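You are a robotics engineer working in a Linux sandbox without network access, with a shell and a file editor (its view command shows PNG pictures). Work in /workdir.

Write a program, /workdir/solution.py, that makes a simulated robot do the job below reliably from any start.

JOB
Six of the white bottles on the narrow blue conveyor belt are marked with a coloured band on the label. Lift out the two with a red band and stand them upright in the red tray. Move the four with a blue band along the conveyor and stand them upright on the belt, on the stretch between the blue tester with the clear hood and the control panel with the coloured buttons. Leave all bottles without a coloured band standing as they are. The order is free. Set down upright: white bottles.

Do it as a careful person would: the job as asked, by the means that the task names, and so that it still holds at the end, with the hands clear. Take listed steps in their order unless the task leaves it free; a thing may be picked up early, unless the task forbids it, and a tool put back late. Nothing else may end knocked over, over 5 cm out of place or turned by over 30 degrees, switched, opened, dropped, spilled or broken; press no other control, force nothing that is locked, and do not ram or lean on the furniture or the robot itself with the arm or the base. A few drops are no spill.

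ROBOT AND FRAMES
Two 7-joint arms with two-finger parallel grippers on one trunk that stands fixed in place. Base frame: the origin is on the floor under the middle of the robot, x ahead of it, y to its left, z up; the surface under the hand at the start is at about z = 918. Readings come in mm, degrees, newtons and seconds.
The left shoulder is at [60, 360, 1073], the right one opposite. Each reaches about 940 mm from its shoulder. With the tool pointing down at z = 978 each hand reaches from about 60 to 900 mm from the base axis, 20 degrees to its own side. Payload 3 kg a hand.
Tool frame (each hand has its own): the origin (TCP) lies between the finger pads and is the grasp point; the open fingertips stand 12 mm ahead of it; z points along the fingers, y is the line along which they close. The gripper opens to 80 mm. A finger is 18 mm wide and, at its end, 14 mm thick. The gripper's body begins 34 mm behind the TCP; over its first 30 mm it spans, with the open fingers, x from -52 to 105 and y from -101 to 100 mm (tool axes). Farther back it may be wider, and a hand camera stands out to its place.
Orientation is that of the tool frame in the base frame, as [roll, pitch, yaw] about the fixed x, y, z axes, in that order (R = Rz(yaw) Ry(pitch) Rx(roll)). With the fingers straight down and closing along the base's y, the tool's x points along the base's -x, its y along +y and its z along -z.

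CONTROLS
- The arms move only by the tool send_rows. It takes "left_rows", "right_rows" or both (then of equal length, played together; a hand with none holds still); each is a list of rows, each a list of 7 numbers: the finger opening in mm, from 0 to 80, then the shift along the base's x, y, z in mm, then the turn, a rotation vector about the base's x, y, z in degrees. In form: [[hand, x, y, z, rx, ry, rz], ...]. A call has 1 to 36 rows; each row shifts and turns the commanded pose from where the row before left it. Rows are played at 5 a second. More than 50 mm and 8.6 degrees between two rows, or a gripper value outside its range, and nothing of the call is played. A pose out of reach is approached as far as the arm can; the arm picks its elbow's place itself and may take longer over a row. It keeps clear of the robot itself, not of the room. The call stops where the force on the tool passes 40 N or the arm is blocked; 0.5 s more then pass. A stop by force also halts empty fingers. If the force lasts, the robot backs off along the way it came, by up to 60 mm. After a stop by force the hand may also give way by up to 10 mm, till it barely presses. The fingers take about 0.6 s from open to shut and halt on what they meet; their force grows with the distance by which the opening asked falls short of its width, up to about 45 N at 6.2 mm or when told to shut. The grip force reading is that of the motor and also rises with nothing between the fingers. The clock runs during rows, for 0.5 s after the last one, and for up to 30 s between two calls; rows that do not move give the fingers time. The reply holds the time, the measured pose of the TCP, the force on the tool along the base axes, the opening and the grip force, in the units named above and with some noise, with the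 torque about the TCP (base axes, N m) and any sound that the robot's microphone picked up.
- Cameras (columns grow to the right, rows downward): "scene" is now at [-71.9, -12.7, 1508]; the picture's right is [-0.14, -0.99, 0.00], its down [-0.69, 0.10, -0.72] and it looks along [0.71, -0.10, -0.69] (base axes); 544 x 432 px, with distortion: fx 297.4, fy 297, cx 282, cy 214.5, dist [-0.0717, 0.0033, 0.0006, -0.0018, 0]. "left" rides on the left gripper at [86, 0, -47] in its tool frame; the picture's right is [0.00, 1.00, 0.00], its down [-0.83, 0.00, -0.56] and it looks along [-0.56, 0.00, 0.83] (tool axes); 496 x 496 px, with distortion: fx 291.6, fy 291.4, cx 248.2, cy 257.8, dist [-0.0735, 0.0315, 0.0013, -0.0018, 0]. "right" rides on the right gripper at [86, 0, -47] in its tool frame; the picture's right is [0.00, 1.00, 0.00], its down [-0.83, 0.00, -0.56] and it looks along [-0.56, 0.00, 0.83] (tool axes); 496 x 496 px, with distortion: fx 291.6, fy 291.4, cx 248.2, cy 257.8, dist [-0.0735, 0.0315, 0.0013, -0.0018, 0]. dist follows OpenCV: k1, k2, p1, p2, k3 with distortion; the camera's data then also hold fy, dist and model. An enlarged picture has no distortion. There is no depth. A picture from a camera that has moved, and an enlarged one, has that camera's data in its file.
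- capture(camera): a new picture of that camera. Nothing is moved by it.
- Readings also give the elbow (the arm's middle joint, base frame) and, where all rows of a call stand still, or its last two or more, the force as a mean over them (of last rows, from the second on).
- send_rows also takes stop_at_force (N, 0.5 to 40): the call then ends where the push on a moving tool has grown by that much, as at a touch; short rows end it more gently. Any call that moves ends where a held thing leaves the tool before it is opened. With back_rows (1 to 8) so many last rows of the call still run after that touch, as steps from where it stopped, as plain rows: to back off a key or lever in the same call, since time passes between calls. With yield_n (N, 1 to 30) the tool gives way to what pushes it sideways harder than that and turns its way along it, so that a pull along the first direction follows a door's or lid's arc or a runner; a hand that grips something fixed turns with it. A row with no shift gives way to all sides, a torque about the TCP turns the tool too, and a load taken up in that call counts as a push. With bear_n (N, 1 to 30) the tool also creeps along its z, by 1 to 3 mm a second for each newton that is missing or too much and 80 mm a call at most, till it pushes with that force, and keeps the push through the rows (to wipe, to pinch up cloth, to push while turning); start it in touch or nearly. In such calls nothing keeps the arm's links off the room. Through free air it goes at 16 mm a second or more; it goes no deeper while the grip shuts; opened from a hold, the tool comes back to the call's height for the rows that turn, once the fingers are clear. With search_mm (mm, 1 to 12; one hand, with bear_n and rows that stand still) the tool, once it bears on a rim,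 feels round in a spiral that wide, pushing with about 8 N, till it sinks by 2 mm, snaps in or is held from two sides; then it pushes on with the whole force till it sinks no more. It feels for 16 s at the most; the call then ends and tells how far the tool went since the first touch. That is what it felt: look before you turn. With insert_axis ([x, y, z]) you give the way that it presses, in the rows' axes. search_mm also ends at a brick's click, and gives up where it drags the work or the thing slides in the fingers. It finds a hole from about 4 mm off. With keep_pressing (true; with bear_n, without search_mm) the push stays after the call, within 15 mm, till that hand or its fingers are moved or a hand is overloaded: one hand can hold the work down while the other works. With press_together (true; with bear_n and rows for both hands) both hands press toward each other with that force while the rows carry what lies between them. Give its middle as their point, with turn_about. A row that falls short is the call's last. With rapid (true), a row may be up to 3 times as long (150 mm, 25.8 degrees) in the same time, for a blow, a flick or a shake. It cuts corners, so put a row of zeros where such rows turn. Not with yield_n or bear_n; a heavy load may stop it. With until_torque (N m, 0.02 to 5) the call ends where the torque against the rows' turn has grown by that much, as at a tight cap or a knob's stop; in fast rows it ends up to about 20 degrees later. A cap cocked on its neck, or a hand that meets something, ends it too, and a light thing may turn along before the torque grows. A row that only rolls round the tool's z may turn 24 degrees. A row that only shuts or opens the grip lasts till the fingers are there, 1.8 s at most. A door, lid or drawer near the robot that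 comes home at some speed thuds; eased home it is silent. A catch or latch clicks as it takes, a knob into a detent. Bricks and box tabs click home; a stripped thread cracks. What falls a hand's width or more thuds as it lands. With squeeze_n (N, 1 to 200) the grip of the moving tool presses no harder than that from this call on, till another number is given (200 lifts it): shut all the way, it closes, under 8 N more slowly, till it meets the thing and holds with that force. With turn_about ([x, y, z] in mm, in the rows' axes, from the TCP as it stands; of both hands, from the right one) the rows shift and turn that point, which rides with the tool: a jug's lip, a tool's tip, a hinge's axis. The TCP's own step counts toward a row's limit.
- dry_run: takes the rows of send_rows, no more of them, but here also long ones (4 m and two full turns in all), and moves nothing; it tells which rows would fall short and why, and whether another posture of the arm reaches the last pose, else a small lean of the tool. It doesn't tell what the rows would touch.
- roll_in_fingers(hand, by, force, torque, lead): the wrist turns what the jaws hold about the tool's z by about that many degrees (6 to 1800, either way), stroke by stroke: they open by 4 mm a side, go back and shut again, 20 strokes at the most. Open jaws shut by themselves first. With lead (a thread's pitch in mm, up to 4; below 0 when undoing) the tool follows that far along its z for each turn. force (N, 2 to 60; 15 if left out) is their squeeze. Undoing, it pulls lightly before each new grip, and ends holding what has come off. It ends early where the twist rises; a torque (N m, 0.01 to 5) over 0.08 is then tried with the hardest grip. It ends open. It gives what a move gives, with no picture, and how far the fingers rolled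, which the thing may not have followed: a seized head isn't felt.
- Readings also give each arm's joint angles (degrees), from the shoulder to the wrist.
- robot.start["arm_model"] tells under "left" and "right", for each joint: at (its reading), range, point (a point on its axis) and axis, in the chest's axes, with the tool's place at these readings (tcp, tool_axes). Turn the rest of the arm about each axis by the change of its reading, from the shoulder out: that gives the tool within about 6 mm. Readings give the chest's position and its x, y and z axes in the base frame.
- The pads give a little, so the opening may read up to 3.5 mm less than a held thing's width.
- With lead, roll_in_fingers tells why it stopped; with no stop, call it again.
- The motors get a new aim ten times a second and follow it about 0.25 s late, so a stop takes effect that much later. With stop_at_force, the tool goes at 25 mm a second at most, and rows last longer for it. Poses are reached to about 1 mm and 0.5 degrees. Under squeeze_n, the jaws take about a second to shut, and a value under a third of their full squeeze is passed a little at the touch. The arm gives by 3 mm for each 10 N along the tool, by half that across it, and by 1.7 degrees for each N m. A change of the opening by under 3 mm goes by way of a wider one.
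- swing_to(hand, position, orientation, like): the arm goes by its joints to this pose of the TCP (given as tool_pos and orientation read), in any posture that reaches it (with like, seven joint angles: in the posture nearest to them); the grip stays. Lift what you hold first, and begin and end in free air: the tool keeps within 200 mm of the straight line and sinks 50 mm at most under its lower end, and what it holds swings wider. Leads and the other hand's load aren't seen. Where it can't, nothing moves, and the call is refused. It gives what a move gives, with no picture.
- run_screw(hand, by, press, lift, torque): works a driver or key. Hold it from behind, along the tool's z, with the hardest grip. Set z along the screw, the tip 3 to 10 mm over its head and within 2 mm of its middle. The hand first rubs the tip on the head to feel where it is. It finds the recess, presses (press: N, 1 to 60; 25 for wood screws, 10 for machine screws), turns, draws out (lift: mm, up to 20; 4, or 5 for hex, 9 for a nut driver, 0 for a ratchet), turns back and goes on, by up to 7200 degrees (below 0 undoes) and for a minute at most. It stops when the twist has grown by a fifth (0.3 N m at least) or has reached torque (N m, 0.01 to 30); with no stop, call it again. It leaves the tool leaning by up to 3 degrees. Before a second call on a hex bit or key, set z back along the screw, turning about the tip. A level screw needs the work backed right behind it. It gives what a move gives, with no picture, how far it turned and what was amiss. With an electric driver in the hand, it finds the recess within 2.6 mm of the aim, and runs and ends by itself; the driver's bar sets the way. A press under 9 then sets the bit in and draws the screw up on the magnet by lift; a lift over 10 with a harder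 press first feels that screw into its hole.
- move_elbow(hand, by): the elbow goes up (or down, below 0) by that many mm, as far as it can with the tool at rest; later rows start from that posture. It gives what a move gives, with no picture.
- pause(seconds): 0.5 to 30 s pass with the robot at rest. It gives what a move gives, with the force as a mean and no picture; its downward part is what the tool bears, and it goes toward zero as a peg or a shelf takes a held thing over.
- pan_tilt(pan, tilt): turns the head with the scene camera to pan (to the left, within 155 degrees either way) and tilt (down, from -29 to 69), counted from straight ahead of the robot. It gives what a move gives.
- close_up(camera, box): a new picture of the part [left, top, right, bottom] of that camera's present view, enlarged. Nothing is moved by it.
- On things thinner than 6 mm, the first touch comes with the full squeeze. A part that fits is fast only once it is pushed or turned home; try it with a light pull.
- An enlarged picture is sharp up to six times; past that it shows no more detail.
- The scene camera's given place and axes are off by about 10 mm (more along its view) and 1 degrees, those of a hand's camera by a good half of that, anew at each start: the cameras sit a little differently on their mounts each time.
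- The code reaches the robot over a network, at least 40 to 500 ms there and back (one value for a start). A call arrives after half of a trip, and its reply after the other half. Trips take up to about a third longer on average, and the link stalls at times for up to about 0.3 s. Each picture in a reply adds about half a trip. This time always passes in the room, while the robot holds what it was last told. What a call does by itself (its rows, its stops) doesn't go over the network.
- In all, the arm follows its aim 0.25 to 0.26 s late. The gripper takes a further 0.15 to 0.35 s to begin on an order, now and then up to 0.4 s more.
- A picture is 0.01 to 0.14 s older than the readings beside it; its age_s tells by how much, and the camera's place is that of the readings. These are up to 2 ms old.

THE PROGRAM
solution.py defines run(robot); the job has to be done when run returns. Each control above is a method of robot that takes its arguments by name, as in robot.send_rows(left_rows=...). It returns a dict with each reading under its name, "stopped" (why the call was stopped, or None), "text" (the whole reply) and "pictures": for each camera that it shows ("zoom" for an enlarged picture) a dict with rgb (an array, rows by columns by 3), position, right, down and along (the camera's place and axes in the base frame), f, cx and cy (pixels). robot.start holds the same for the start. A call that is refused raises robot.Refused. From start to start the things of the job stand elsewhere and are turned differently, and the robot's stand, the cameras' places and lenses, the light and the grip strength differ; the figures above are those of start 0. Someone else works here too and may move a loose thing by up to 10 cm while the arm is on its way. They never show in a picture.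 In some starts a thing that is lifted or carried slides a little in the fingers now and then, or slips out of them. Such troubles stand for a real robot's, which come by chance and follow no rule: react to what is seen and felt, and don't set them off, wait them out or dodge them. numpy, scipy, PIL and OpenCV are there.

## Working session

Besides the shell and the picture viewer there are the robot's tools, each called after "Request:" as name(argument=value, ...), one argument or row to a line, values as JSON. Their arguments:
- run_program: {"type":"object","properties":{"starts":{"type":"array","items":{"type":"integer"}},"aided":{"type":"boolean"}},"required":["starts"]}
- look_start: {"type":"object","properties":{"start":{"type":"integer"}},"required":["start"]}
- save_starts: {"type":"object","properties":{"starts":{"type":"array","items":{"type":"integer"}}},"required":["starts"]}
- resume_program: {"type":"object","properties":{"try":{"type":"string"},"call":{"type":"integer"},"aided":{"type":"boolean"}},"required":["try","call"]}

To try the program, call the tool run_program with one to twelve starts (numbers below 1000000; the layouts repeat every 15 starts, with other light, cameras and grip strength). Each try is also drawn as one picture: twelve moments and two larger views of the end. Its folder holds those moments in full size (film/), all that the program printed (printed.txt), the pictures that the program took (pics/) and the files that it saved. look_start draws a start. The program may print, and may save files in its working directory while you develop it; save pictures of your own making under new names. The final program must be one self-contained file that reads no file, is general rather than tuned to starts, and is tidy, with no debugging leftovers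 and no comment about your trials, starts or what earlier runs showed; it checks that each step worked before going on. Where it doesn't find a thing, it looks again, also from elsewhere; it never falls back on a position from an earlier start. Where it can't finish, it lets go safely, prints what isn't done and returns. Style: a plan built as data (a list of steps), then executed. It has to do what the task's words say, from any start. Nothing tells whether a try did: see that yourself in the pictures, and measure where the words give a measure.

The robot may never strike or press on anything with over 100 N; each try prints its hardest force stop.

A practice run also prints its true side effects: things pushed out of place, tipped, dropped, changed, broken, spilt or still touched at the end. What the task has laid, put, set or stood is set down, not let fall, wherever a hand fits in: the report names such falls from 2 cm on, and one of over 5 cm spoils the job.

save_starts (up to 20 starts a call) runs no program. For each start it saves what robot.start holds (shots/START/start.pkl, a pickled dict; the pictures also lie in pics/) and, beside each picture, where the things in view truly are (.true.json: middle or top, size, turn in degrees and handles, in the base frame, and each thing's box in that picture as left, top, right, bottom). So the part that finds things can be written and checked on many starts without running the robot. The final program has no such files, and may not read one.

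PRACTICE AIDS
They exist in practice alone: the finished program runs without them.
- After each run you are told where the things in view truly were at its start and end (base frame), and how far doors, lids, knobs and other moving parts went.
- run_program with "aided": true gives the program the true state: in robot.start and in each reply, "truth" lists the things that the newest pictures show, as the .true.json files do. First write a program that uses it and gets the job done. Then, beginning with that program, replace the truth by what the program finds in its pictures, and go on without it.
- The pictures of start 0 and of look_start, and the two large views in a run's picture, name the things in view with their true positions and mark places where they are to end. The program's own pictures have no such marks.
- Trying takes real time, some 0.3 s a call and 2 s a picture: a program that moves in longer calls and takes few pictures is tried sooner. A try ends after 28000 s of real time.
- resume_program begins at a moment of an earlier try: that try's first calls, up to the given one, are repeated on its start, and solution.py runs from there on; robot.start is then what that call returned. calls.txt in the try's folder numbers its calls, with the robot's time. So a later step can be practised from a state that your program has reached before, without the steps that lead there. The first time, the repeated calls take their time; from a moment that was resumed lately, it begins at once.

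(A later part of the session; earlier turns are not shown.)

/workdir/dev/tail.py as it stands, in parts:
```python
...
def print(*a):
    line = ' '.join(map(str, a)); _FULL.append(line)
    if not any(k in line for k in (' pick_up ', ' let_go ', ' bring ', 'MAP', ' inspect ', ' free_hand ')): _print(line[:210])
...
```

View /workdir/dev/b.png

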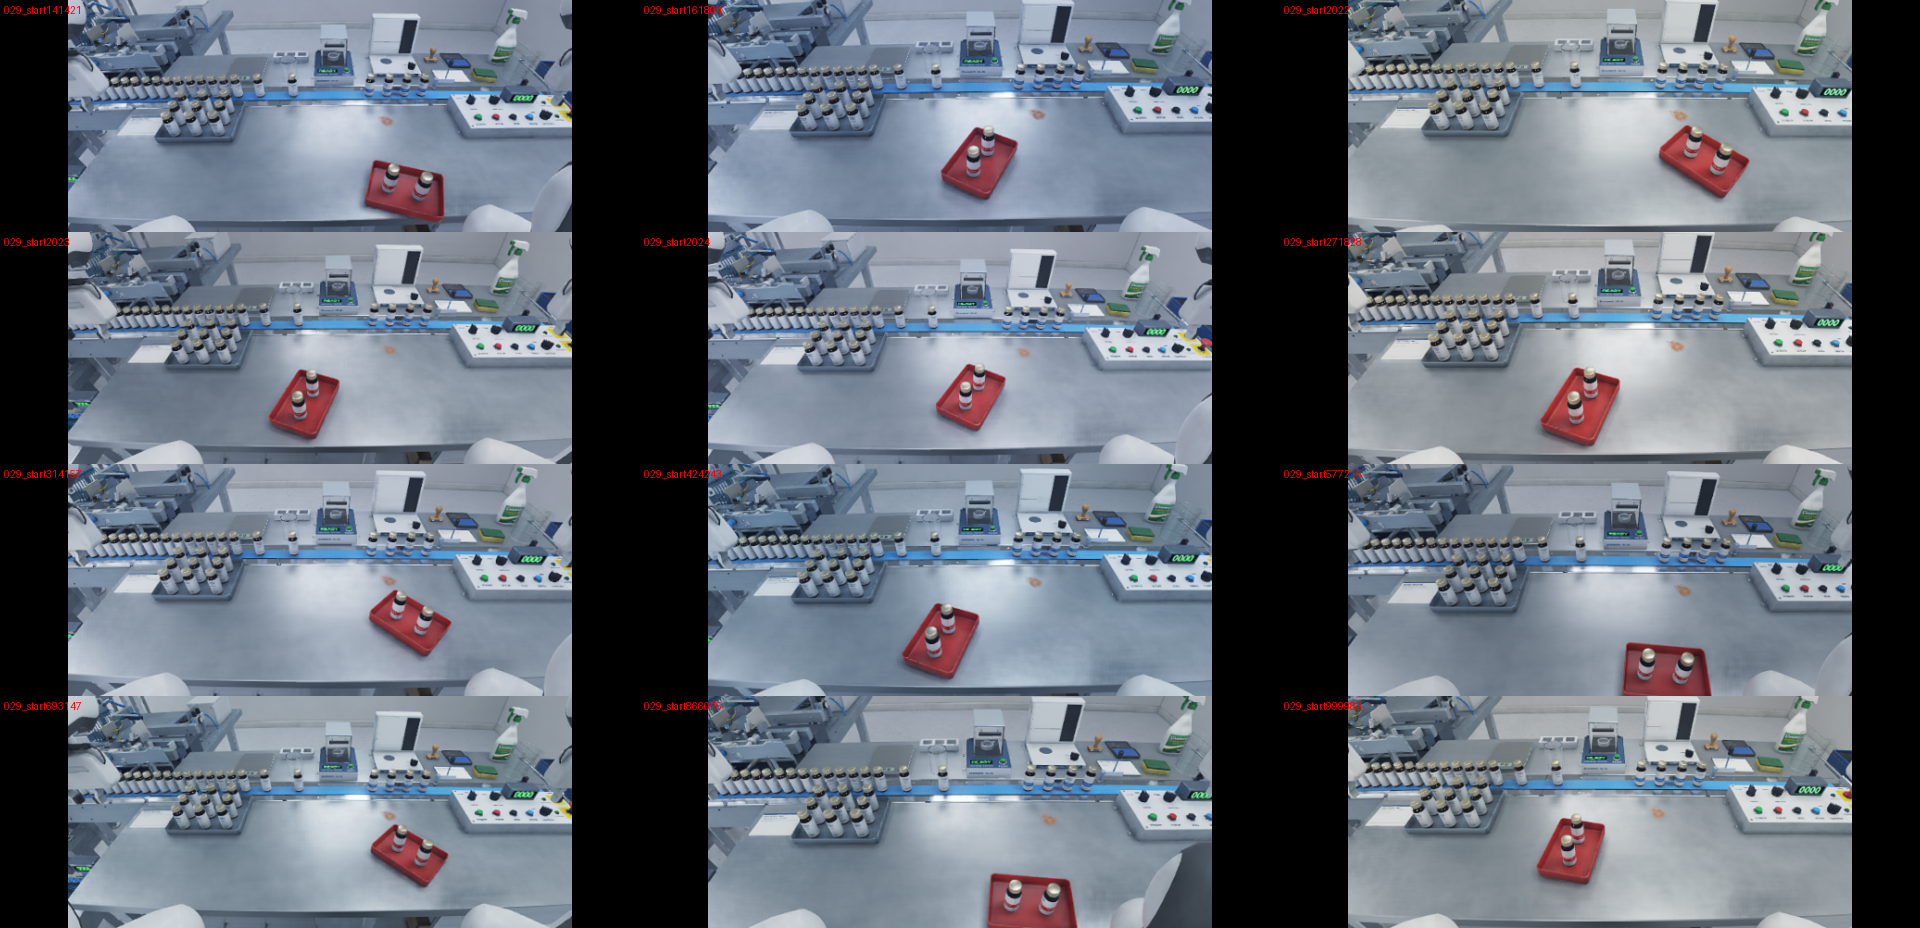

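```bash
cd /workdir && ls runs/028_start2021/pics | grep png | sed -n 16,44p | tr '\n' ' '; python3 - <<'E'
import glob
from PIL import Image, ImageDraw
def row(d,names):
    return [(d[9:]+' '+n,Image.open(f'{d}/pics/{n}.png').convert('RGB').resize((300,300))) for n in names]
a=row('runs/029_start141421',['118_left','126_left','134_left','140_right','149_right','156_right'])
import os
n=[os.path.basename(p)[:-4] for p in sorted(glob.glob('runs/028_start2021/pics/*_right.png'))]
n=[x for x in n if int(x[:3])>40][:12]
b=row('runs/028_start2021',n)
ims=a+b; M=Image.new('RGB',(1800,300*((len(ims)+5)//6)))
for i,(t,im) in enumerate(ims): ImageDraw.Draw(im).text((4,4),t,fill=(255,0,0)); M.paste(im,(i%6*300,i//6*300))
M.save('dev/a.png')
# tries whose call pattern shows a re-levelling after a slide: a dry run that does not follow a close-up plus capture
for d in sorted(glob.glob('runs/028_*')+glob.glob('runs/029_*')):
    c=[l.split()[3] for l in open(d+'/calls.txt') if len(l.split())>3]
    print(d[5:], sum(c[i]=='dry_run' and c[i-1]=='capture' and c[i-2]=='send_rows' for i in range(2,len(c))), end=' | ')
E
```

```text
041_right.png 042_scene.png 044_zoom.png 045_right.png 054_right.png 062_right.png 064_right.png 067_right.png 071_right.png 086_right.png 089_right.png 092_right.png 101_right.png 104_right.png 108_right.png 113_zoom.png 114_right.png 123_right.png 124_scene.png 125_zoom.png 127_right.png 128_scene.png 131_right.png 133_right.png 137_zoom.png 138_left.png 147_left.png 148_scene.png 150_left.png 028_start2010 0 | 028_start2011 0 | 028_start2012 1 | 028_start2013 0 | 028_start2014 0 | 028_start2015 0 | 028_start2016 0 | 028_start2017 0 | 028_start2018 1 | 028_start2019 0 | 028_start2020 0 | 028_start2021 5 | 029_start141421 2 | 029_start161804 0 | 029_start2022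 0 | 029_start2023 0 | 029_start2024 0 | 029_start271828 0 | 029_start314157 0 | 029_start424243 0 | 029_start577215 0 | 029_start693147 0 | 029_start866025 1 | 029_start999983 0 | 
```

View /workdir/dev/a.png

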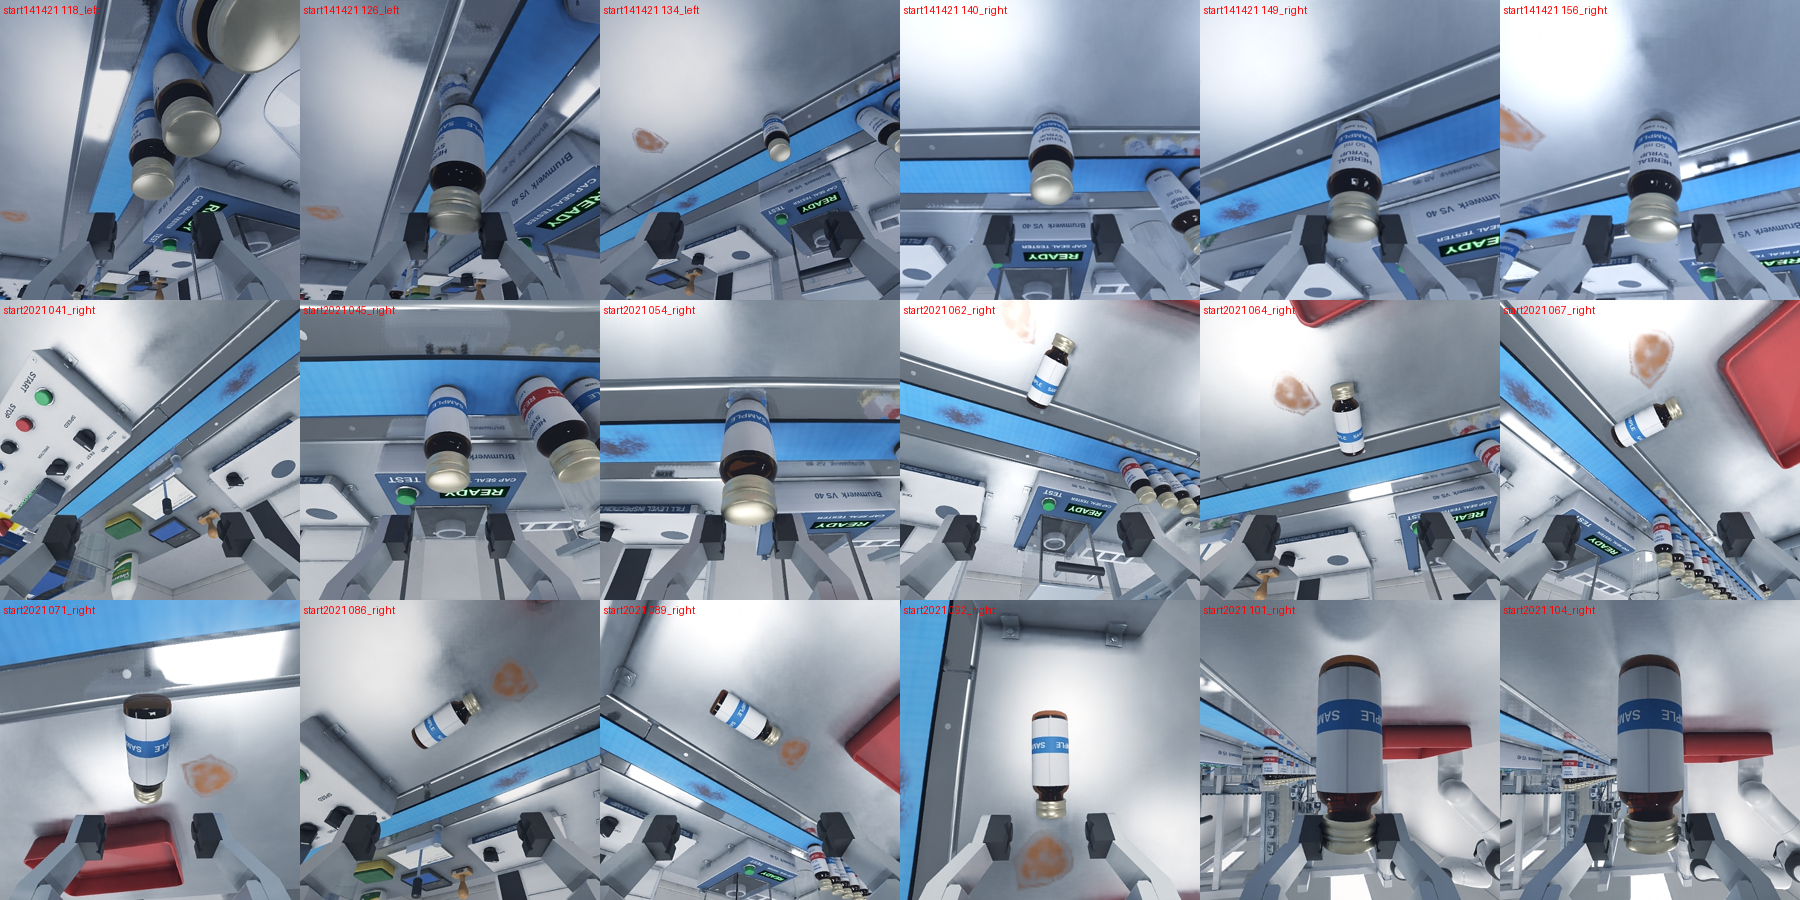

